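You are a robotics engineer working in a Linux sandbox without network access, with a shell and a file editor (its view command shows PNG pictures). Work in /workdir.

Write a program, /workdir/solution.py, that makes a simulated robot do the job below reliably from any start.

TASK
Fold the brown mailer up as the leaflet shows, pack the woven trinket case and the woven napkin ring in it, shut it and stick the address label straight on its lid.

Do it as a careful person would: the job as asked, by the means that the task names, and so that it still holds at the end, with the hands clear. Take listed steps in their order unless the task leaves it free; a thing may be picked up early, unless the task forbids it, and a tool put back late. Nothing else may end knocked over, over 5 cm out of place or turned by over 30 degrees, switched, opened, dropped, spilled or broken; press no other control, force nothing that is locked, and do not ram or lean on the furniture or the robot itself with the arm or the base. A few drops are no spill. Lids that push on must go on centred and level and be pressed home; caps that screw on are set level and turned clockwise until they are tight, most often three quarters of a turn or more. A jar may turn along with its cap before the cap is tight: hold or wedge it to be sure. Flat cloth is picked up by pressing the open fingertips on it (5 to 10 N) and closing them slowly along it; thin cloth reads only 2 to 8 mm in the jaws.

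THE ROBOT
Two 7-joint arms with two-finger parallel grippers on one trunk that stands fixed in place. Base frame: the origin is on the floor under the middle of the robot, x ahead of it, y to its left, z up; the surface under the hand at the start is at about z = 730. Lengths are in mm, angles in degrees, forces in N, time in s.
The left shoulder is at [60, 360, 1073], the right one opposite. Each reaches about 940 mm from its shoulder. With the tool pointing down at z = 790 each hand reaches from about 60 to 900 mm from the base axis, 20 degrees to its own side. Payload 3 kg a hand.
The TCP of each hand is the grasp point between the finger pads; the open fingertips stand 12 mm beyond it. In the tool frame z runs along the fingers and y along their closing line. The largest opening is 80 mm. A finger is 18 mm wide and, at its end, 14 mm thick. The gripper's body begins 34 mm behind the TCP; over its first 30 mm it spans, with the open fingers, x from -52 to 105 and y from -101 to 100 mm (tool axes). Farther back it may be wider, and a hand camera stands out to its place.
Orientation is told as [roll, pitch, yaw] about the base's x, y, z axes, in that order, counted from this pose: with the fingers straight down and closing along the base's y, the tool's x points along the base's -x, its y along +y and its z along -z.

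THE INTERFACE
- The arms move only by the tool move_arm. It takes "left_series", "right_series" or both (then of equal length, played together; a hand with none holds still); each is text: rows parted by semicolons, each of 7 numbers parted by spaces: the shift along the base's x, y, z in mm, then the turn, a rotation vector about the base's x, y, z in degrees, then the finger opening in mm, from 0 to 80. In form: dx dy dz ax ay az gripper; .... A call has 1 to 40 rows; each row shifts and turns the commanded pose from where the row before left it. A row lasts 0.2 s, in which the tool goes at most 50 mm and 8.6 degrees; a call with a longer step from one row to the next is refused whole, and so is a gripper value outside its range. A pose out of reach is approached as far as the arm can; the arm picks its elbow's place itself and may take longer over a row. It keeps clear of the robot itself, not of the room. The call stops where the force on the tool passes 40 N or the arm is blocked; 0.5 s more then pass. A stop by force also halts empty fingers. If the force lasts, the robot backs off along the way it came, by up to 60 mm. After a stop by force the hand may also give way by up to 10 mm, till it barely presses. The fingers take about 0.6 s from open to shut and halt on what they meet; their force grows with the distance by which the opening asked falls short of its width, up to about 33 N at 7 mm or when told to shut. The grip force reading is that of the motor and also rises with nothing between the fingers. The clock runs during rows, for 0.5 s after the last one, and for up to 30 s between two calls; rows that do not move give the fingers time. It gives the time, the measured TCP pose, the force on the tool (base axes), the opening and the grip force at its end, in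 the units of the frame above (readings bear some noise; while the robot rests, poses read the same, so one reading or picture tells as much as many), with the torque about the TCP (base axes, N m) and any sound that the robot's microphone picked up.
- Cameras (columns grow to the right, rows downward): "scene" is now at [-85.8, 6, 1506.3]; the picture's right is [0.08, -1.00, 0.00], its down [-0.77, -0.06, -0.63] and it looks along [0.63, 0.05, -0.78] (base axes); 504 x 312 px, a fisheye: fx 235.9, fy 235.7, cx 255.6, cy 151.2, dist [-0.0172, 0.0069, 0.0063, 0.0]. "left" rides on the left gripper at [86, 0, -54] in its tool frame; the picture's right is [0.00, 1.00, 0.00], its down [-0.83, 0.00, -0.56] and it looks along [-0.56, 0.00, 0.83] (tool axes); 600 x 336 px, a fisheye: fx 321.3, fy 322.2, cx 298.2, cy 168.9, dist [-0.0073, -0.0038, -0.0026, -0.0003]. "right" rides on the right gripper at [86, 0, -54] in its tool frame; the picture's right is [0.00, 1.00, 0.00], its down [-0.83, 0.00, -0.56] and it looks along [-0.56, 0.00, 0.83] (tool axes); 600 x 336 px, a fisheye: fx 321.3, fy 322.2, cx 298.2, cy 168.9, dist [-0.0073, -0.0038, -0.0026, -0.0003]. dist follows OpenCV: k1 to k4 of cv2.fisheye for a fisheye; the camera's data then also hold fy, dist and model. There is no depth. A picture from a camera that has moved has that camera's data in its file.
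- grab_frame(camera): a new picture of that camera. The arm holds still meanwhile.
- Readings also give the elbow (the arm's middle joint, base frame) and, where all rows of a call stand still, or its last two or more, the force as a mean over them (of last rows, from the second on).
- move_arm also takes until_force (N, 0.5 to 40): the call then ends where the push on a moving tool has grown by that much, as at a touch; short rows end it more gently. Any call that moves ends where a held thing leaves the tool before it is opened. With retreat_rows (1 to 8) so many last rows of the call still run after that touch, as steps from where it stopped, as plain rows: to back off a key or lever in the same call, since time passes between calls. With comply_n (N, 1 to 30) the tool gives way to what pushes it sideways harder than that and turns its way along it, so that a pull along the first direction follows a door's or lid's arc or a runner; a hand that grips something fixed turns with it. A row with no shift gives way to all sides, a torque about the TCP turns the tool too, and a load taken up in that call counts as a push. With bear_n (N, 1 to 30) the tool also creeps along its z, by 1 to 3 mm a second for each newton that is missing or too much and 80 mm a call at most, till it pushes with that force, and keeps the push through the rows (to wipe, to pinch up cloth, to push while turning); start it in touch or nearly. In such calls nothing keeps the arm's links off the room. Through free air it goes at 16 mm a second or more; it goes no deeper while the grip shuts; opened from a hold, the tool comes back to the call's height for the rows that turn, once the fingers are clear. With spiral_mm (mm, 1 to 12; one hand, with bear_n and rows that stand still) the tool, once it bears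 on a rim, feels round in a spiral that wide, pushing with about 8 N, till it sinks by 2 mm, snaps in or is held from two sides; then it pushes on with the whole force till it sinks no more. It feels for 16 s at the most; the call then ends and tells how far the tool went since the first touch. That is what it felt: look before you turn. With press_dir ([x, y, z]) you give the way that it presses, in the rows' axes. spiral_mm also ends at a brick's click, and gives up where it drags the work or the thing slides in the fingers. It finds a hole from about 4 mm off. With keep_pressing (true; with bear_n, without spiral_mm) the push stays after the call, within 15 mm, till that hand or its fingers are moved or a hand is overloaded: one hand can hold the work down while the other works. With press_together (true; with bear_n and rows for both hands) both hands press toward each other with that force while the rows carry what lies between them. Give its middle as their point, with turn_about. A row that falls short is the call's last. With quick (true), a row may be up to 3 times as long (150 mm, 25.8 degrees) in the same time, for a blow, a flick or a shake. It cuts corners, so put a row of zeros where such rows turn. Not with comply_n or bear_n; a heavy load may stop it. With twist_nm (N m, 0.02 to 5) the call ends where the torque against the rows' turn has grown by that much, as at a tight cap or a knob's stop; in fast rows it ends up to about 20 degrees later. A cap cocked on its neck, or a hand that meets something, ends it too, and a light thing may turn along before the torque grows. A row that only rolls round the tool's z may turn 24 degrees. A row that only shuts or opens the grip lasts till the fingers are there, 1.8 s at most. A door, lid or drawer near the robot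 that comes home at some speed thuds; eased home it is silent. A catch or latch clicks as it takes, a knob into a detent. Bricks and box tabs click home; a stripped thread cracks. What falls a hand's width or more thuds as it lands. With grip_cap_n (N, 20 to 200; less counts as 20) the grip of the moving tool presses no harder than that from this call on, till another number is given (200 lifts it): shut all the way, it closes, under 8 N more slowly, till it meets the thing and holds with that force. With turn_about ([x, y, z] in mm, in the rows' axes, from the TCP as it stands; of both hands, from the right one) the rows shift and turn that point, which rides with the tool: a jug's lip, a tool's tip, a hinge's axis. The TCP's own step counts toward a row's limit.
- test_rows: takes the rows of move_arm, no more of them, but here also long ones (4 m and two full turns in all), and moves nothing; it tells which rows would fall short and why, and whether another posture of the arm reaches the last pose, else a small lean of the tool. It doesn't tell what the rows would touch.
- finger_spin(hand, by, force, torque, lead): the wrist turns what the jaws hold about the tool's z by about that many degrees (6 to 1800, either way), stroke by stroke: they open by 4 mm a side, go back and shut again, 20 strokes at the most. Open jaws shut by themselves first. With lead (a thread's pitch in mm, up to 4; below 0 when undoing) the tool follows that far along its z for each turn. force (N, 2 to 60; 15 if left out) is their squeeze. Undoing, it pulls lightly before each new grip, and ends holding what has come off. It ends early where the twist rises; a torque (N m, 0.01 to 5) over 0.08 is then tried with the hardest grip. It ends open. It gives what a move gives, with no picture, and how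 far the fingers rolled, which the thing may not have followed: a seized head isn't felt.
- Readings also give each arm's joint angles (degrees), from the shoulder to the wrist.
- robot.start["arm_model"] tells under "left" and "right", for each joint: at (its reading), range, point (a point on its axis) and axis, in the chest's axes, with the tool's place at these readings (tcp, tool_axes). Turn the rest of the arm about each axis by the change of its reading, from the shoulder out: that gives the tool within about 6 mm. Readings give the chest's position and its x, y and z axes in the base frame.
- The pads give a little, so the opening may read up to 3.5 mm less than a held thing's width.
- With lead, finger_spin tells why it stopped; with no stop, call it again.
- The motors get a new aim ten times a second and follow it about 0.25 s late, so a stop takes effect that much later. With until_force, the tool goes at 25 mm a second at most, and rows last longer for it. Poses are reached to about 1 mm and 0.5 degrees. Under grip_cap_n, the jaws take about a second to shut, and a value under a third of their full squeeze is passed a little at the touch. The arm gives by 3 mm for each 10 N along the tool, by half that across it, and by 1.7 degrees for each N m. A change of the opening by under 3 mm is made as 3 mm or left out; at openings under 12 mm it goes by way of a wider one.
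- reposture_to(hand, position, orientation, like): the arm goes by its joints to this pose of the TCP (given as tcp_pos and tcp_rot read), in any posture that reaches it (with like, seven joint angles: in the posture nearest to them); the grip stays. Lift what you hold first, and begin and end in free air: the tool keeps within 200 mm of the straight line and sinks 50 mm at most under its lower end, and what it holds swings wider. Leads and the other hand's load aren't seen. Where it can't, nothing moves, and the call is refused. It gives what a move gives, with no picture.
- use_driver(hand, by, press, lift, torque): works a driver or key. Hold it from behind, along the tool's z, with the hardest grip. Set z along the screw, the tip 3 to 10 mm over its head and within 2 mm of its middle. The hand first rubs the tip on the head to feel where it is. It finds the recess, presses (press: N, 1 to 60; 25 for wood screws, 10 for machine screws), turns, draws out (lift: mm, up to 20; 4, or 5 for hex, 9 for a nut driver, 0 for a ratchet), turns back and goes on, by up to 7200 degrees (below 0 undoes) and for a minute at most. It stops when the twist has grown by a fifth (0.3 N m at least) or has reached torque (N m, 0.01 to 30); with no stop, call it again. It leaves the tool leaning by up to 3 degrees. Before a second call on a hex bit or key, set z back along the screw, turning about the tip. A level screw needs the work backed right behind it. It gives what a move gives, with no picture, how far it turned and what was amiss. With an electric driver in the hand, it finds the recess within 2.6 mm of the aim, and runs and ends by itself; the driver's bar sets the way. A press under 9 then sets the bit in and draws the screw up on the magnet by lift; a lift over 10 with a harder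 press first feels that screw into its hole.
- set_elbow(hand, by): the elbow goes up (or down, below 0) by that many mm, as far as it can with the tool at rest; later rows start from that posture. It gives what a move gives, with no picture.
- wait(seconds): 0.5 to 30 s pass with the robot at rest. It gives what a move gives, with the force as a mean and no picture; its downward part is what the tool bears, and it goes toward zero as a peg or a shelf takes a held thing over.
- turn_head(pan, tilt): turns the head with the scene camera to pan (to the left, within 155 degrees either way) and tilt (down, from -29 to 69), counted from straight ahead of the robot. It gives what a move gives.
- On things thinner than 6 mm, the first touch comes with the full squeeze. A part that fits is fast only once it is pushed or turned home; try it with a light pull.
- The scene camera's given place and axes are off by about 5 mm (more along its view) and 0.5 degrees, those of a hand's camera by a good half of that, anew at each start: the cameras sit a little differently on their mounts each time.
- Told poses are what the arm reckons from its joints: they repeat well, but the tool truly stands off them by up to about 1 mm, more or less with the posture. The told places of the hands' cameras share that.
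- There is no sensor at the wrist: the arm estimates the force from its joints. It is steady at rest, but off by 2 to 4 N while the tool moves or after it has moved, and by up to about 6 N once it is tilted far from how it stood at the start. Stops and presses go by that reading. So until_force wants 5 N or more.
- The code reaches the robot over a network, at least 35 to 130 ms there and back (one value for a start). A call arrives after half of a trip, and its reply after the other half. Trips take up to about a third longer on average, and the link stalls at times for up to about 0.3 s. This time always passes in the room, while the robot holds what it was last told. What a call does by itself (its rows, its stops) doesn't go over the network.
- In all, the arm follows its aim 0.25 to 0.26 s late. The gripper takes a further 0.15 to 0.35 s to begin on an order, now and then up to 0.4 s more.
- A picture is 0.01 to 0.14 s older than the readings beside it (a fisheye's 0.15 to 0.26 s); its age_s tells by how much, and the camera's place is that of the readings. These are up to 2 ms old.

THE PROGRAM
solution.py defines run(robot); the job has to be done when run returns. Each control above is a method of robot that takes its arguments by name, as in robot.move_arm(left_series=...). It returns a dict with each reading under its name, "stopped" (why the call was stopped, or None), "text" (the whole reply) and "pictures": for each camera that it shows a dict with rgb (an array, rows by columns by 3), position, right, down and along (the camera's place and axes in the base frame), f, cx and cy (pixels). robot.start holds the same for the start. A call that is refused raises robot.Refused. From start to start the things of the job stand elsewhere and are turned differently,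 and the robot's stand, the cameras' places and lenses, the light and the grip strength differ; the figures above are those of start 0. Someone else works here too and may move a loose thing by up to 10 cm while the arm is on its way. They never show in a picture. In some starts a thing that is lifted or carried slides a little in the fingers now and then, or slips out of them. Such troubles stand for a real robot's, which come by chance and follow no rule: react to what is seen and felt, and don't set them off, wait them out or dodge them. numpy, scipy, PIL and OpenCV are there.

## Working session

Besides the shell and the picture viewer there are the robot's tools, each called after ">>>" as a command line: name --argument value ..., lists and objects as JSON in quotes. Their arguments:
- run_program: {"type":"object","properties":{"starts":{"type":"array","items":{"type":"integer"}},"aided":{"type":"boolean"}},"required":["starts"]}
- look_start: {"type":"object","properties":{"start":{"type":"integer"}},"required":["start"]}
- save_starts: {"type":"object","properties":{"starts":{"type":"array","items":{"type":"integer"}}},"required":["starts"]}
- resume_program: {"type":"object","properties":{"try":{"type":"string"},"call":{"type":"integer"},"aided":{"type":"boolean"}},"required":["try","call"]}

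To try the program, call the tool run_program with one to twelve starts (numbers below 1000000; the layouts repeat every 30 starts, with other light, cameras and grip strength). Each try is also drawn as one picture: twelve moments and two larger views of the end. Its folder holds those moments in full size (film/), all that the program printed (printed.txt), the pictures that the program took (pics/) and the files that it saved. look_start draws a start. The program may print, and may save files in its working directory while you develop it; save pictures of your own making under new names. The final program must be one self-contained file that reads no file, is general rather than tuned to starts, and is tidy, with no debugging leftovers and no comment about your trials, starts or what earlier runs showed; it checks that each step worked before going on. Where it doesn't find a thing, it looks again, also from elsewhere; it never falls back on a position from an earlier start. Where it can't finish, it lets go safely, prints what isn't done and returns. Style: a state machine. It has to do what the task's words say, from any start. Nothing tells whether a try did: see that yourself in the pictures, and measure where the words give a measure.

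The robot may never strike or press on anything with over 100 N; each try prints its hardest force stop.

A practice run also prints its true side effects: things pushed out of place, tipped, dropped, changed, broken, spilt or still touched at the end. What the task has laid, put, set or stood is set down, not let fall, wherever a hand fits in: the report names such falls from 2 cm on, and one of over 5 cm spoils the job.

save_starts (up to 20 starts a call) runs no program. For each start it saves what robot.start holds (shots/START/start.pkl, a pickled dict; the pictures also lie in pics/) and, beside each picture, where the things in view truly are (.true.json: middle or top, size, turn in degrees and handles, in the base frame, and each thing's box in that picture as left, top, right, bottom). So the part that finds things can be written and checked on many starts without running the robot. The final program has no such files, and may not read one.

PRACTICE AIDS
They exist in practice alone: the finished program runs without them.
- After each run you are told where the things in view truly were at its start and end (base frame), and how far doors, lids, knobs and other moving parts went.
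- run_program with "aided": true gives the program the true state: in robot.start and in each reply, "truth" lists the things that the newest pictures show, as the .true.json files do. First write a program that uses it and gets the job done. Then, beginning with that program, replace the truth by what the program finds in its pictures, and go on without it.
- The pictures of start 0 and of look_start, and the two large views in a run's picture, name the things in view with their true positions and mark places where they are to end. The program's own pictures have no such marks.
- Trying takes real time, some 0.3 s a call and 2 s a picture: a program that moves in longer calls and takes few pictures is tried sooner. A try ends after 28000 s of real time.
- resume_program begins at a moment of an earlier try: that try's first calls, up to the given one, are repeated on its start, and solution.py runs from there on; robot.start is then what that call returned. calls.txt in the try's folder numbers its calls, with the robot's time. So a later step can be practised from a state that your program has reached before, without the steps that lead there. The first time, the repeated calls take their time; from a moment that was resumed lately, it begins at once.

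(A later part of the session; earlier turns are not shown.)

```bash
cd /workdir; cat fin/p4.py
```

```text
# ---------------------------------------------------------------- motions
# Written for the right hand in the mailer's frame; the left hand plays their mirror images.

LIFT_U = 68.0               # where along its length the front wall is lifted
LIFT_REACH = 160.4          # from the back hinge to the front edge
PIN_AXES = upright(72, 26, 50)
TUCK_HINGE = vec(10, LID_V, 158)
WING_AXES = rot(W, 3) @ upright(0, 58)
LABEL_SPOT = vec(25, 3.7)
ASIDE = pose((260, 20, 190), upright(0, 15))


def nook_pose(frame, corner, side, slack, height):
    """Shut fingertips in an inner corner of the blank, told in the room's frame."""
    axes = sided(side, Pose(axes=upright())).axes
    turned = frame.axes.T @ ROOM.axes @ axes
    half_size = 9 * abs(turned[:, 0]) + 14 * abs(turned[:, 1])
    point = frame.to_base(vec(*corner, 0) * (NOOK + half_size + slack) + height * W)
    return pose(ROOM.to_local(point), axes, 0)


def pin_pose(height):
    """A corner of the shut fingertips over the back wall, to pin it to the table."""
    return pose((40, 101, CARD + height), PIN_AXES, 0, (9, 0, TIP))


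def raised(angle):
    return vec(0, -cos(angle), sin(angle))


def lift_pose(angle, reach, roll):
    """The near finger against the front edge while the floor swings about the back hinge."""
    axes = upright(0, np.interp(angle, (20, 75), (-8, 8)))
    edge = BACK_HINGE + LIFT_U * U + reach * raised(angle)
    return pose(edge, rot(U, roll) @ axes, 80, vec(0, 40, TIP) + 0.78 * roll * axes[2])


def swing_pose(angle, roll, depth=27, gap=0):
    """The front wall in the jaws, with the floor at an angle and the wall at roll from plumb."""
    hinge = BACK_HINGE + LIFT_U * U + 103 * raised(angle)
    return pose(hinge + depth * raised(90 - roll), rot(U, roll) @ upright(0, 10), gap)


def stand_floor_up(roll):
    angles = (0, 2, 4, 6, 9, 12, 16, 20, *range(25, 76, 5))
    return [Leg([lift_pose(angle, 158 if angle <= 30 else 159, roll) for angle in angles]),
            Leg([swing_pose(90, 0, gap=80)], 10, 5),
            Leg([Pose(gap=0)])]


def crease_walls():
    """Bend the back crease well over, then lower the floor with the front wall kept plumb."""
    return [Leg([swing_pose(angle, 90 - angle, 26) for angle in (*range(95, 136, 5), 139, 143)]),
            dwell(6),
            Leg([*(swing_pose(angle, 90 - angle) for angle in range(140, 94, -5)),
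                 swing_pose(90, 0, 29), swing_pose(82, 8, 30), swing_pose(77, 13),
                 *(swing_pose(angle, angle / 5.5, 25.5) for angle in range(70, -1, -5))])]


def hold_pose(u, w, gap=None):
    """The jaws astride the front wall, which they tip slightly outward."""
    roll = rot(U, 4)
    return Pose(FRONT_HINGE + roll @ (u, 0, w - 1.4), roll @ upright(0, 10), gap)


def take_front_wall(depth, gap):
    return [Leg([hold_pose(130, 120, gap), hold_pose(80, 95)]),
            Leg([hold_pose(70, depth)], 20),
            Leg([Pose(gap=0)])]


def fold_back_ear():
    """Sweep the ear in with the far finger, then push it well past square and hold it."""
    def sweep(angle, radius=33):
        axes = upright(np.interp(angle, (0, 50, 100), (0, -28, -45)), 36,
                       np.interp(angle, (25, 100), (0, -20)))
        point = (90 + radius * cos(angle), 57.7 - radius * sin(angle), 27)
        return pose(point, axes, 36, (0, -25, TIP))

    def poke(u, v, w=27):
        return pose((u, v, w), upright(-80, 12, -50), 0)

    start = sweep(-30, 42)
    return [Leg([shifted(start, 60, 0, 90), shifted(start, 45, 0, 10)]),
            Leg([start, sweep(-15, 36), *map(sweep, range(0, 91, 15)), sweep(100)], 10),
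            Leg([sweep(70), sweep(40), shifted(sweep(40), 45, 0, 10), poke(165, 20, 32)]),
            Leg([poke(140, 20), poke(105, 18)], 12),
            Leg([poke(88, 22), poke(80, 28), poke(75, 34), poke(73, 39)], 6),
            dwell(6),
            Leg([poke(85, 24), poke(105, 18), poke(150, 18), poke(160, 0, 70)], 20)]


def fold_front_ear():
    def finger(u, v, w=26):
        return pose((u, v, w), upright(0, 20), 80, (0, -47, TIP))

    def sweep(angle):
        return finger(90 + 32 * cos(angle), -51.5 + 32 * sin(angle))

    return [Leg([finger(150, -85, 110), finger(124, -82)]),
            Leg([*map(sweep, range(-40, 121, 20)), sweep(127), sweep(134)], 10),
            dwell(5),
            Leg([sweep(100), sweep(80), sweep(60), finger(135, -25, 30)], 15),
            Leg([finger(160, -25, 110)])]


def straighten_back_wall():
    """With the jaws astride the tuck flap, swing the back wall and lid past plumb."""
    def astride(angle, radius, u=50):
        point = BACK_HINGE + (u, radius * cos(angle), radius * sin(angle))
        return pose(point, rot(U, (angle - 90) * 0.6) @ upright(), 76)

    return [Leg([astride(80, 200, 190), astride(72, 235, 150), astride(68, 235)]),
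            Leg([astride(68, 174)], 25),
            Leg([astride(angle, 174) for angle in (80, 90, 98, 105)]),
            Leg([astride(85, 174), astride(82, 235), astride(82, 235, 190)])]


def wedge_pose(u, w):
    """The upper edge of the shut fingertips, in line with the side flap."""
    return pose((u, -15, w), upright(0, 25), 0, (-9, 0, TIP))


def raise_flap():
    arc = ((10, 104), (20, 100), (35, 97), (50, 95), (65, 95), (78, 95), (86, 95))
    return [Leg([wedge_pose(SIDE_HINGE + r * cos(a), 1.4 + r * sin(a)) for a, r in arc], 10),
            Leg([wedge_pose(170, 105), wedge_pose(220, 120)])]


def roll_flap_over():
    """Stand the outer wall up and roll the inner wall over the ears, with the inner finger."""
    def finger(u, w, gap=50):
        return pose((u, -10, w), upright(-90), gap, (0, gap / 2, TIP))

    return [Leg([finger(235, 110), finger(230, 50), finger(205, 50)]),
            Leg([finger(180, 55), finger(160, 70), finger(138, 86), finger(115, 95)], 10),
            Leg([finger(95, 98), finger(75, 92)], 8),
            Leg([finger(60, 80, 70), finger(52, 64, 70)], 8),
            Leg([finger(49, 50, 70), finger(50, 35, 66)], 5),
            Leg([finger(56, 26, 56), finger(66, 22, 38)], 5),
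            Leg([finger(76, 20, 22)], 5)]


def clamp_pose(w, gap, u=89.9):
    """The jaws astride a double side wall."""
    return pose((u, -10, w), upright(-90), gap)


def grip_pose(thing, point, camera=-90, gap=None):
    """The fingertips at a thing's grip, with the thing's middle under the point."""
    return pose(point, upright(camera), gap, (0, -thing.grip, TIP))


def wing_pose(gap, u=58, v=55, w=95):
    """The far finger behind the upright lid, the near one before its wing."""
    return pose((u, v - max(gap, 6) / 2, w), WING_AXES, gap)


def fold_wing():
    def sweep(angle, radius=34):
        point = (82 + radius * cos(angle), LID_V - radius * sin(angle),
                 np.interp(angle, (30, 100), (106, 100)))
        return pose(point, WING_AXES, 40, (0, 27, TIP))

    start = sweep(-32, 40)
    return [Leg([shifted(start, 70, 0, 60)._replace(axes=upright(0, 30)),
                 shifted(start, 50, 0, 10), start]),
            Leg([*map(sweep, range(-15, 106, 15)), sweep(118)], 10),
            Leg([wing_pose(0)] * 5)]


def leave_wing():
    return [Leg([wing_pose(15, v=58), wing_pose(25, v=62), wing_pose(32, v=62),
                 wing_pose(32, 62, 60), wing_pose(32, 75, 60, 99), wing_pose(32, 110, 60, 105),
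                 wing_pose(32, 150, 60, 135)], 15)]


def square_wing():
    """Pull a wing that was long held shut back to square."""
    def hook(u, v, w=108):
        return pose((u, v, w), upright(-45, 45, -45), 50, (0, 25, TIP))

    return [Leg([hook(125, -21, 130), hook(85, -18)]),
            Leg([hook(62, -12), hook(57, 3.5), hook(58, 13.5)], 12),
            Leg([hook(69, 13.5)], 4),
            Leg([hook(67, 1.5), hook(80, -16, 115), hook(160, -26, 150)], 20)]


def lid_pose(angle, roll, gap, depth=0):
    """The far finger on the back of the lid, which is swung forward by angle."""
    point = vec(TUCK_HINGE[0], LID_V, LID_W - depth) + rot(U, angle) @ (0, 1.4, 68.7)
    return pose(point, rot(U, roll) @ upright(), gap, (0, -gap / 2, TIP))


def fold_tuck():
    """Sweep the tuck flap forward and end with it and the lid wedged between the fingers."""
    def finger(angle, radius, roll=0, gap=44, thickness=14):
        point = TUCK_HINGE + rot(U, angle) @ (0, 1.4, radius)
        return pose(point, rot(U, roll) @ upright(), gap, (0, gap / 2 + thickness, TIP))

    start = finger(-25, 44)
    wedging = ((90, 28, 0, 44), (93, 28, -7, 44), (96, 28, -14, 44), (99, 28, -21, 44),
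               (102, 27, -28, 41), (105, 27, -35, 38), (107, 27, -40, 38))
    return [Leg([pose((190, 70, 200), upright(0, 15), 44), shifted(start, 120, 0, 20),
                 shifted(start, 0, 0, 10), start]),
            Leg([finger(angle, 42) for angle in (-10, 0, 10, 20, 30, 45, 60, 75, 90)], 8),
            Leg(gaps_early([finger(*values, 0) for values in wedging])
                + [lid_pose(0, -41, 37)] * 2)]


def lower_lid():
    """Swing the lid down till the tuck flap is inside the front wall, let it go and press."""
    def wedged(angles):
        return [lid_pose(angle, angle - 39, 33) for angle in angles]

    opening = ((29, 33), (25, 36), (22, 39), (18, 42), (14, 46), (10, 50), (6, 54), (3, 58),
               (0, 62), (0, 62))
    return [Leg(gaps_early([lid_pose(0, -41, 37), lid_pose(2, -38, 35), *wedged(range(4, 31, 3))])),
            Leg(wedged((*range(33, 55, 3), *range(56, 69, 2)))),
            Leg(gaps_early([lid_pose(68 + 0.8 * i, *values) for i, values in enumerate(opening)])),
            Leg([lid_pose(angle, 0, 62, 1) for angle in range(76, 91, 2)]),
            Leg([lid_pose(90, 0, 62, 6)], 2)]


def peel_label(roll, swing):
    """In the label's frame: take its free end by its faces and draw it up off the feeder."""
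    def tips(v, w, gap=0):
        return pose((0, v, w), rot(U, roll) @ upright(0, swing), gap)

    return [Leg([tips(-50, 150, 40), tips(-50, 95, 40)]),
            Leg([tips(-32, 80, 40), tips(-22, 77, 40)], 10),
            Leg([tips(-22, 77)]),
            Leg([tips(-22, 82), tips(-20, 92), tips(-14, 108)], 4),
            Leg([tips(-5, 125), tips(0, 160)], 8)]


def label_pose(height, swing, chord=60):
    """The label's held end at a height over the lid while its far end touches down."""
    v = LABEL_SPOT[1] + 33 - math.sqrt(chord ** 2 - height ** 2)
    return pose((LABEL_SPOT[0], v, 58 + height), rot(U, 48) @ upright(0, swing), 0)


def lay_label(swing):
    bending = ((40, 60), (33, 59.8), (26, 59.5), (19, 59), (13, 58.4))
    return [Leg([shifted(label_pose(40, swing), 0, 0, 20)]),
            Leg([shifted(label_pose(42, swing), 0, 0, 2)], 8),
            Leg([label_pose(height, swing, chord) for height, chord in bending], 4)]


def release_label(swing):
    """Open only the upper finger, then draw the lower one out from under the glue."""
    held = label_pose(13, swing, 58.4)
    opening = [Pose(held.at - held.axes[:, 1] * gap / 2, gap=12) for gap in (2, 6, 10, 12, 12)]
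    return [Leg(opening),
            Leg([shifted(opening[-1], 0, -6, 1), shifted(opening[-1], 0, -12, 2)], 2),
            Leg([shifted(opening[-1], 0, -30, 4)], 3),
            Leg([shifted(opening[-1], 0, -40, 30), shifted(opening[-1], 170, -10, 110)], 30)]


def presser_pose(v, w):
    """The left hand's fingertips over the label's far end."""
    return pose((LABEL_SPOT[0], v, w), upright(90, 22, 90), 16, (9, 0, TIP))


def dab_label():
    """For the left hand: press the label on, spot by spot, from its far end to its near one."""
    return [pose((LABEL_SPOT[0], LABEL_SPOT[1] + v, w), upright(90), 18)
            for v in (28, 9, -10, -29) for w in (68, 62, 56, 56, 56, 62, 68)]
```

```bash
cd /workdir; cat fin/p5.py; cat fin/t_plan.py; cat fin/t_lay.py; cat fin/t_scene.py
```

```text
# ---------------------------------------------------------------- planning

MIDDLE = 35.0               # v of the point about which the blank sweeps the least room
NEAREST = 320.0             # the arms work on the front wall well from this x of the floor on
HAND_BODY = np.vstack([grid((-25, 25), np.linspace(-101, 101, 9), (-34, -95)),
                       grid((-52, 62, 105), (-22, 22), (-50, -95))])


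def hand_points(poses):
    """Points on the outside of a hand in each of the poses."""
    def points(gap):
        return np.vstack([HAND_BODY, grid((-9, 9), (-gap / 2 - 16, gap / 2 + 16), [TIP])])

    return np.vstack([at + points(gap) @ axes.T for at, axes, gap in poses])


def swept(legs):
    """Points that either hand passes through in a motion."""
    poses = [each for leg in legs for each in leg.poses]
    points = hand_points(in_rows(poses[0], Leg(poses, 30, 15)))
    return np.vstack([points, points * (-1, 1, 1)])


OUTLINE = np.vstack([BLANK.points[::7], grid((-165, 165), (-85, 85), [0])])
FLAPS = grid(np.linspace(-213, 213, 18), np.linspace(-55, 140, 9), (0, 60))
FOLDING_ROOM = np.vstack([
    *map(swept, (fold_back_ear(), fold_front_ear(), straighten_back_wall(), roll_flap_over(),
                 [Leg([wedge_pose(250, 90), wedge_pose(230, 12)]), *raise_flap()],
                 fold_wing(), fold_tuck())),
    hand_points([presser_pose(90, 88), presser_pose(36, 58)])])
KEPT_BARE = np.vstack([grid(np.linspace(-290, 290, 24), np.linspace(-130, 125, 11), [0]),
                       grid(np.linspace(-230, 230, 19), np.linspace(125, 225, 5), [0])])


def gap_to_block(points, low, high):
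    return np.maximum(low - points, points - high).max(-1).min()


def shortfall(have, want):
    return max(0.0, want - have)


def glide(start, goal):
    """Frames that take the blank from start to goal, turning it about its middle."""
    first, last = (frame.moved(0, MIDDLE).origin[:2] for frame in (start, goal))
    turn = wrap(goal.yaw - start.yaw)
    count = math.ceil(max(np.linalg.norm(last - first), abs(turn) * 2.9) / 12)
    return [Frame(*first + (last - first) * share, start.yaw + turn * share).moved(0, -MIDDLE)
            for share in np.linspace(0, 1, count + 1)[1:]]


def passed(frames, points=OUTLINE):
    return np.vstack([frame.to_base(points) for frame in frames])


class Table:
    """What stands where on the table, and where there is room."""

    def __init__(self, edge, left):
        self.edge, self.left = edge, left
        self.leaflet = None
        self.label = None
        self.things = {}

    def clearance(self, points):
        """How far points keep from the feeder, the leaning leaflet and the robot's stand."""
        x, y, z = points.T
        foot, middle = self.leaflet or (self.edge + 400, y)
        leaflet = 0.8 * (foot + np.minimum(0.73 * (z - TABLE), 170) - x)
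        return min(gap_to_block(self.label.to_local(points), *FEEDER),
                   np.maximum(leaflet, abs(y - middle) - 230).min(),
                   np.maximum(x - 175, z - TABLE - 20).min())

    def in_the_way(self, points, margin=8):
        return [thing for thing, place in self.things.items()
                if np.linalg.norm(points[:, :2] - place, axis=1).min() < thing.radius + margin]

    def overhang(self, mailer):
        return self.edge - mailer.to_base((-LIFT_U, FRONT_EDGE, 0))[0]

    def work_place(self):
        """Where the hands have room to fold the mailer."""
        def cost(frame):
            return (20 * shortfall(self.clearance(frame.to_base(FOLDING_ROOM)), 20)
                    + 0.6 * abs(frame.x - 490) + 0.3 * abs(frame.y)
                    + 30 * len(self.in_the_way(frame.to_base(KEPT_BARE))))

        places = grid(np.arange(max(self.edge + 110, 420), 620, 15), np.arange(-60, 166, 15))
        return min((Frame(x, y, SQUARE) for x, y in places), key=cost)

    def brink_place(self, mailer, work):
        """Where the blank's front edge stands out over the table's, to get a finger under it."""
        def cost(frame):
            points = np.vstack([frame.to_base(OUTLINE), passed([frame, *glide(frame, work)], FLAPS)])
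            return (20 * shortfall(self.clearance(points), 20) + 0.3 * abs(frame.y - mailer.y)
                    + 30 * len(self.in_the_way(points)))

        x = self.edge - FRONT_EDGE
        x -= np.clip(x - NEAREST, 13, 24)
        return min((Frame(x, y, SQUARE) for y in range(-60, 61, 15)), key=cost)

    def way(self, start, goal):
        """The blank's way to a goal: straight, or by a spot where it has room to turn."""
        def by(x, y):
            before, after = (Frame(x, y, end.yaw).moved(0, -MIDDLE) for end in (start, goal))
            return glide(start, before) + glide(before, after) + glide(after, goal)

        def cost(frames):
            return len(frames) + 3 * shortfall(self.clearance(passed(frames)), wanted)

        wanted = min(15, self.clearance(start.to_base(OUTLINE)))
        spots = grid(np.arange(130, 270, 30) + self.edge, np.arange(-100, 151, 25))
        return min([glide(start, goal) or [goal], *(by(*spot) for spot in spots)], key=cost)

    def stroke(self, mailer, brink):
        """The blank's next frames toward the brink, and the corner for each hand.

        Two fingers in the back corners pull it true; turning takes two opposite corners.
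        """
        frames = self.way(mailer, brink.moved(0, -3))
        nooks = NOOK * [(-1, 1, 1), (1, 1, 1)]
        pushes = [before.to_local(after.to_base(nooks))[:, 1] - NOOK[1]
                  for before, after in zip([mailer] + frames, frames)]
        if np.maximum(pushes, 0).sum(0).max() < 3 and abs(mailer.offset(brink)[2]) < 30:
            return frames, {-1: (-1, 1), 1: (1, 1)}
        frames = self.way(mailer, brink.moved(0, 40))
        turns = [mailer.offset(frame)[2] for frame in frames]
        if abs(turns[-1]) > 100:
            frames = [frame for frame, turn in zip(frames, turns) if abs(turn / turns[-1]) <= 0.52]
        midway = mailer.moved(turn=mailer.offset(frames[-1])[2] / 2)
        corner = max(grid((-1, 1), (-1, 1)), key=lambda c: midway.to_base(NOOK * (*c, 0))[1])
        return frames, {-1: corner, 1: -corner}

    def hand_room(self, thing, place, camera, obstacles=()):
        """How much room the left hand has to grip a thing, with its camera that way."""
        tips = grip_pose(thing, (0, 0, 10), camera, thing.opening)
        points = Frame(*place, SQUARE).to_base(hand_points([tips]))
        low = points[points[:, 2] < TABLE + 30, :2]
        return min([self.clearance(points)]
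                   + [np.linalg.norm(low - at, axis=1).min() - other.radius
                      for other, at in self.things.items() if other != thing]
                   + [gap_to_block(frame.to_local(points), *block) for frame, block in obstacles])

    def parking_place(self, thing, busy):
        """The nearest spot on the table that is well clear of the busy points."""
        def cost(place):
            apart = np.linalg.norm(busy[:, :2] - place, axis=1).min() - thing.radius
            return (20 * shortfall(apart, 25) + 0.2 * np.linalg.norm(place - self.things[thing])
                    + 20 * shortfall(self.hand_room(thing, place, -90), 25))

        return min(grid(np.arange(max(self.edge + 60, 360), 740, 20),
                        np.arange(200, self.left - 60, 20)), key=cost)
src=open('/workdir/fin/t_lay.py').read().split("if __name__=='__main__':")[0]
exec(src)
t0=time.time()
for k in(3,4,5): exec(open(f'/workdir/fin/p{k}.py').read())
print('import %.1f'%(time.time()-t0),len(FOLDING_ROOM),len(OUTLINE))
ims=[]
for n in range(30):
    t0=time.time(); T=truth(n); e,le,lf=S[n]; t=Table(e,le); t.leaflet=lf; t.label=FR(T['address label'])
    t.things={CASE:vec(*T['woven trinket case']['centre'][:2]),RING:vec(*T['woven napkin ring']['centre'][:2])}
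    m=FR(T['brown mailer']); w=t.work_place(); b=t.brink_place(m,w)
    busy=np.vstack([passed([m]+t.way(m,b.moved(0,40))),passed(t.way(m,b)),passed([b]+glide(b,w),FLAPS),w.to_base(KEPT_BARE)])
    parks=[];hr=[]
    for th in t.in_the_way(busy):
        hr.append(round(t.hand_room(th,t.things[th],-90)))
        t.things[th]=t.parking_place(th,busy); parks.append(t.things[th])
    out=[]; cur=m; t1=time.time()
    for k in range(4):
        if cur.near(b,6,3): break
        fr,c=t.stroke(cur,b); 
        hp={s:ROOM.to_base(hand_points([nook_pose(f,c[s],s,2,1) for f in [cur]+fr])) for s in c}
        out.append('%s%d c%d h%d/%d'%('B' if c[1][1]==c[-1][1] else 'D',len(fr),t.clearance(passed(fr)),t.clearance(hp[-1]),t.clearance(hp[1]))); cur=fr[-1]
    print('%2d work %d %d c%d brink %d %d'%(n,w.x,w.y,t.clearance(w.to_base(FOLDING_ROOM)),b.x,b.y),out,parks,hr,len(t.in_the_way(busy)),'%.1f %.1f'%(t1-t0,time.time()-t1))
    ims.append(draw(T,e,le,lf,str(n),w,parks))
sheet(ims)
exec(open('/workdir/fin/t_scene.py').read().split("if __name__")[0])
_truth=truth
def truth(n):
    T=_truth(n)
    if 'label feeder' not in T:
        l=FR(T['address label']).moved(0,43); T['label feeder']={'centre':[l.x,l.y,767],'yaw':l.yaw}
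    if 'address label' not in T:
        l=FR(T['label feeder']).moved(0,-43); T['address label']={'centre':[l.x,l.y,805],'yaw':l.yaw}
    return T
S=pickle.load(open('/workdir/fin/scene.pkl','rb'))
K=0.22
def px(p): p=np.asarray(p,float); return np.round(np.stack([(620-p[...,1])*K,(950-p[...,0])*K],-1)).astype(np.int32)
def draw(T,e,le,lf,txt,work=None,extra=()):
    im=np.full((int(780*K),int(1240*K),3),255,np.uint8)
    for x in range(200,950,100): cv2.line(im,px((x,620)),px((x,-620)),(225,225,225))
    cv2.line(im,px((950,0)),px((150,0)),(225,225,225))
    m=FR(T['brown mailer'])
    for f in BLANK.faces[::2]: cv2.fillPoly(im,[px(m.to_base(f))],(120,170,210))
    if work:
        for f in BLANK.faces[::2]: cv2.polylines(im,[px(work.to_base(f))],True,(0,90,150))
    for k,c in(('woven trinket case',(0,0,220)),('woven napkin ring',(0,150,0))): cv2.circle(im,px(T[k]['centre'][:2]),int(27*K),c,-1)
    for p in extra: cv2.circle(im,px(p),int(27*K),(255,0,255),1)
    cv2.fillPoly(im,[px(FR(T['label feeder']).to_base([(*c,0) for c in rectangle(-60,60,-59,59)]))],(40,40,40))
    cv2.fillPoly(im,[px(FR(T['address label']).to_base([(*c,0) for c in rectangle(-30,30,-40,40)]))],(200,200,0))
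    cv2.polylines(im,[px([(950,le),(e,le),(e,le-1200),(950,le-1200)])],False,(255,0,0))
    if lf: cv2.line(im,px((lf[0],lf[1]-210)),px((lf[0],lf[1]+210)),(200,0,200),2)
    cv2.putText(im,txt,(3,12),0,0.45,(0,0,0)); cv2.rectangle(im,(0,0),im.shape[1::-1],(0,0,0))
    return im
def sheet(ims,f='/workdir/pics/lay.png'): cv2.imwrite(f,np.vstack([np.hstack(ims[r:r+6]) for r in range(0,len(ims),6)]))
if __name__=='__main__':
  ims=[]
  for n in range(30):
    T=truth(n); e,le,lf=S[n]; ims.append(draw(T,e,le,lf,str(n)))
    print(n,int(e),int(le),lf and np.round(lf),*[np.array(T[k]['centre'][:2]) for k in('brown mailer','woven trinket case','woven napkin ring','label feeder')],T['brown mailer']['yaw'],T['label feeder']['yaw'],[k for k in T if not k.startswith(('brown','woven','label f','address'))])
  sheet(ims)
import sys,json,glob,pickle,time
exec(open('/workdir/fin/p1.py').read()+open('/workdir/fin/p2.py').read())
sys.path.insert(0,'/workdir/dev')
from cam import load
np.set_printoptions(precision=0,suppress=True,linewidth=200)
def truth(n):
    T={}
    for f in glob.glob(f'/workdir/shots/{n}/pics/*.true.json'):
        for t in json.load(open(f))['things']: T[t['name']]=t
    return T
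FR=lambda t:Frame(*t['centre'][:2],t['yaw'])
if __name__=='__main__':
  out={}
  for n in range(30):
    T=truth(n); t0=time.time(); s=Shot('scene',load(f'/workdir/shots/{n}/pics/000_scene.png'))
    e=front_edge(s,np.arange(195,560,2.),np.arange(-380,380,4.)); st=0
    xs,ys=np.arange(e-10,e+520,2.),np.arange(-600,600,2.)
    m=search(s,BLANK,[Frame(e+220,0,a).moved(0,-50) for a in range(0,360,20)]); m2,q=fit([s],BLANK,m)
    it=[find_thing(s,k,xs,ys) for k in(CASE,RING)]
    it=[None if p is None else p-T[k]['centre'][:2] for p,k in zip(it,('woven trinket case','woven napkin ring'))]
    l=find_label(s,xs[::2],ys[::2]); lf=find_leaflet(s,e,m2); le=left_end(s,e)
    print('%2d edge %d %.3f left %d'%(n,e,st,le),FR(T['brown mailer']).offset(m),FR(T['brown mailer']).offset(m2),'%.2f'%q,*it,'lab',l and FR(T['address label']).offset(l),'leaf',lf and vec(lf[0]-e,lf[1]),T.get('leaflet',{}).get('centre',''),'%.1fs'%(time.time()-t0))
    for cam in('left','right'):
        h=Shot(cam,load(f'/workdir/shots/{n}/pics/000_{cam}.png')); l2=find_label(h,xs[::2],ys[::2])
        if l2: l3,q=fit([h],LABEL,l2,channel=brightness); print('        ',cam,'label',FR(T['address label']).offset(l2),np.array2string(FR(T['address label']).offset(l3),precision=1),'%.2f'%q,end='')
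        it=[find_thing(h,k,xs,ys) for k in(CASE,RING)]; print('  ',*[None if p is None else p-T[k]['centre'][:2] for p,k in zip(it,('woven trinket case','woven napkin ring'))],end='')
    print()
    out[n]=(e,le,lf)
  pickle.dump(out,open('/workdir/fin/scene.pkl','wb'))
```

```bash
cd /workdir; cat dev/lib1.py; cat dev/sB.py
```

```text
import numpy as np, cv2, math, json, pickle, time, builtins, os, sys
from scipy.spatial.transform import Rotation as Rot
_log=open('log.txt','w') if 'runs' in os.getcwd() else sys.stdout
def print(*a,**k):
    builtins.print(*a,**k,file=_log); _log.flush()
np.set_printoptions(precision=1,suppress=True)
L,R='left','right'
R0=np.diag([-1.,1.,-1.])
def V(*a): return np.array(a,float)
def rpy(r=0,p=0,y=0): return Rot.from_euler('xyz',[r,p,y],degrees=True).as_matrix()@R0
def rot(axis,deg):
    a=np.asarray(axis,float); return Rot.from_rotvec(a/np.linalg.norm(a)*math.radians(deg)).as_matrix()
def sin(d): return math.sin(math.radians(d))
def cos(d): return math.cos(math.radians(d))
U,Vv,W=np.eye(3)
def hand(cam,lean=0,to=None):
    """fingers down, camera toward cam (angle from +u, or vector), body leaned toward `to`"""
    x=V(cos(cam),sin(cam),0) if np.isscalar(cam) else np.asarray(cam,float)
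    M=np.column_stack([x,np.cross(-W,x),-W])
    if lean: M=rot(np.cross(W,V(cos(to),sin(to),0) if np.isscalar(to) else to),lean)@M
    return M
def at(p,M,c=(0,0,12.3),g=None): return (np.asarray(p,float)-M@np.asarray(c,float),M,g)
def low(M): return V(-9*np.sign(round(M[2,0],3)),0,12.3)
SHT={'brown mailer ':'','right ':'R','left ':'L',' wall':'','wall ':'','lid wing':'wing','tuck flap':'tuck',' ear':'Ear'}
def short(n):
    for a,c in SHT.items(): n=n.replace(a,c)
    return n
class Abort(Exception): pass
class Bot:
    strict=True
    def __init__(s,robot):
        s.r=robot; s.last=robot.start; s.p={};s.R={};s.g={}; s.T={}; s.fresh=set(); s.n=0
        for h in(L,R): s.sync(h); s.g[h]=min(80,max(0,s.last[h+'_finger_gap']))
        s.take(s.last); s.M=np.eye(3); s.o=V(0,0,730)
    def take(s,rep):
        s.last={**s.last,**rep}; s.fresh=set()
        for t in rep.get('truth') or []: s.T[t['name']]=t; s.fresh.add(t['name'])
        s.extra=[l for l in rep['text'].split('\n') if not l.startswith(('clock','left_','right_','chest','head pan','stops so far','left joints allow','right joints allow'))]
        return rep
    def frame(s,x=None,y=None,yaw=None):
        if x is None: m=s.T['brown mailer']; x,y,yaw=m['centre'][0],m['centre'][1],m['yaw']
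        s.o=V(x,y,730); s.M=rot(W,yaw)
    def sync(s,h): s.p[h]=np.array(s.last[h+'_tcp_pos'],float); s.R[h]=rpy(*s.last[h+'_tcp_rot'])
    def pos(s,h): return s.M.T@(np.array(s.last[h+'_tcp_pos'],float)-s.o)
    def cmd(s,h): return s.M.T@(s.p[h]-s.o)
    def ori(s,h): return s.M.T@s.R[h]
    def force(s,h): return s.M.T@np.array(s.last[h+'_wrist_force'],float)
    def ang(s,n):
        for k,t in s.T.items():
            if short(k)==n: return t['now']
    def path(s,h,wps,step,ang):
        out=[];p,M,g=s.p[h],s.R[h],s.g[h]
        for w in wps:
            w=tuple(w)+(None,)*(3-len(w))
            p1=p if w[0] is None else s.o+s.M@np.array(w[0],float); M1=M if w[1] is None else s.M@w[1]; g=g if w[2] is None else w[2]
            rv=Rot.from_matrix(M1@M.T).as_rotvec()
            n=max(1,int(math.ceil(max(np.linalg.norm(p1-p)/step,np.degrees(np.linalg.norm(rv))/ang)-1e-6)))
            for i in range(1,n+1): out.append((p+(p1-p)*i/n,Rot.from_rotvec(rv*i/n).as_matrix()@M,g))
            p,M=p1,M1
        return out
    def mv(s,left=None,right=None,step=45,ang=8,**kw):
        paths={h:s.path(h,w,step,ang) for h,w in((L,left),(R,right)) if w}
        n=max(len(v) for v in paths.values())
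        paths={h:v+[v[-1]]*(n-len(v)) for h,v in paths.items()}
        for k in range(0,n,40):
            args={}
            for h,v in paths.items():
                rows=[]
                for p,M,g in v[k:k+40]:
                    d=p-s.p[h]; a=Rot.from_matrix(M@s.R[h].T).as_rotvec(degrees=True)
                    rows.append(' '.join('%.3f'%x for x in [*d,*a,g])); s.p[h],s.R[h],s.g[h]=p,M,g
                args[h+'_series']='; '.join(rows)
            s.take(s.r.move_arm(**args,**kw)); s.n+=1
            if s.extra and not(kw.get('until_force') and s.last['stopped'] and 'limit' not in s.last['stopped']): print('   !!',[l[:230] for l in s.extra],*[np.array(s.last[h+'_joint angles']) for h in paths])
            reset=any('measured one' in l or 'out of reach' in l for l in s.extra)
            if kw.get('bear_n') and not s.last['stopped']:
                for h in paths: s.sync(h)
            elif s.last['stopped'] and not kw.get('until_force'):
                for h in(L,R): s.sync(h)
            elif reset or s.last['stopped']:
                for h in paths: s.sync(h)
            for h in paths:
                e=np.linalg.norm(s.cmd(h)-s.pos(h))
                if e>13 and not kw.get('bear_n'): print('   !! off',h,s.cmd(h),s.pos(h),s.last[h+'_joint angles'])
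            if s.strict and (any('out of reach' in l for l in s.extra) or 'limit' in (s.last['stopped'] or '')): s.S('ABORT'); raise Abort()
            if s.last['stopped']: break
        return s.last
    def test(s,left=None,right=None):
        paths={h:s.path(h,w,3000,60) for h,w in((L,left),(R,right)) if w}; n=max(len(v) for v in paths.values()); args={}
        for h,v in paths.items():
            p,M=s.p[h],s.R[h]; r=[]
            for q,N,g in v+[v[-1]]*(n-len(v)):
                r.append(' '.join('%.3f'%x for x in [*(q-p),*Rot.from_matrix(N@M.T).as_rotvec(degrees=True),g])); p,M=q,N
            args[h+'_series']='; '.join(r)
        t=s.r.test_rows(**args)['text']
        return 'ok' if t.startswith('every') else t.replace(' hand would fall short','').replace('the arm would meet','meets').replace(' (1 is at the shoulder)','')[:110]
    def go(s,h,*wps,**kw): return s.mv(**{h:list(wps)},**kw)
    def by(s,h,d,**kw): return s.go(h,(s.cmd(h)+np.asarray(d,float),),**kw)
    def bear(s,h,n,rows=6,**kw):
        s.go(h,*[(None,)]*rows,bear_n=n,keep_pressing=True,**kw)
    def off(s,h,d=(0,0,25)):
        s.by(h,d); s.sync(h)
    def pic(s,cam): s.n+=1; return s.take(s.r.grab_frame(camera=cam))['pictures'][cam]
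    def wait(s,t): s.n+=1; return s.take(s.r.wait(seconds=t))
    def S(s,tag='',hs=(L,R),th=1.5):
        m=s.T.get('brown mailer')
        print('%d t%.0f'%(s.n,s.last['clock']),tag,*['%s%s F%s'%(h[0],s.pos(h),np.round(s.force(h)).astype(int)) for h in hs],'|',*([*[int(x) for x in m['centre']],int(m['yaw']),m['tilt'],'' if 'brown mailer' in s.fresh else '(old)'] if m else []),' '.join('%s=%.0f'%(short(n),t['now']) if abs(t['now'])>8 else '%s=%.1f'%(short(n),t['now']) for n,t in sorted(s.T.items()) if 'now' in t and n in s.fresh and abs(t['now'])>th))
    def J(s): print('   J',*[np.round(s.last[h+'_joint angles']).astype(int) for h in(L,R)],'elb',*[np.round(s.last[h+'_elbow']).astype(int) for h in(L,R)])
def run(robot):
    try: main(Bot(robot))
    except Abort: print('aborted')
HB=V(0,51.5,1.4)
def dirn(phi): return V(0,-cos(phi),sin(phi))
def stageB(b,work,u=-68,snap=lambda *a:0):
    G=lambda lean:hand(180,lean,180); Mr=lambda rho,lean=10:rot(U,rho)@G(lean)
    MH=hand(72,26,50); ph=V(40,101,2.8)
    b.mv([at((u,-120,120),Mr(18,-8),g=80)],[at(ph+V(100,0,150),hand(0),g=0),at(ph+V(0,0,60),MH,low(MH))])
    def push(phi,r):
        lean=np.interp(phi,[20,75],[-8,8]); return at(HB+V(u,0,0)+dirn(phi)*r,Mr(18,lean),V(0,-40,12.3)+G(lean).T@W*14)
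    b.mv([push(0,170)],[at(ph+V(0,0,8),MH,low(MH))],step=25)
    b.go(R,at(ph-V(0,0,3),MH,low(MH)),until_force=6); b.bear(R,18); b.S('held'); b.J(); snap('held')
    b.go(L,push(0,153),until_force=5,step=3); b.S('touch')
    b.go(L,*[push(p,158) for p in(0,2,4,6,9,12,16,20,25,30)],*[push(p,159) for p in range(35,76,5)]); b.S('70'); snap('70')
    grip=lambda phi,rho,r=130:at(HB+V(u,0,0)+dirn(phi)*103+dirn(90-rho)*(r-103),Mr(rho))
    b.go(L,grip(90,0),step=10,ang=5); b.S('90'); b.J(); snap('90')
    b.go(L,(None,None,0)); b.S('pinch'); print(b.last['left_finger_gap']); snap('pinch')
    b.off(R,(0,15,20)); b.go(R,at((100,170,60),MH),at((280,100,170),hand(30,10,20)))
    b.go(L,*[grip(p,90-p,129) for p in(95,100,105,110,115,120,125,130,135,139,143)]); b.S('140'); snap('140')
    b.wait(6); b.S('hold')
    b.go(L,*[grip(p,90-p,130) for p in range(140,94,-5)],grip(90,0,132),grip(82,8,133)); b.S('82')
    b.frame(*work)
    b.go(L,grip(82,8,133),step=20); b.S('moved'); b.J()
    b.go(L,grip(77,13,130),*[grip(p,p/5.5,128.5) for p in range(70,-1,-5)]); b.S('flat'); b.J(); snap('flat')
```

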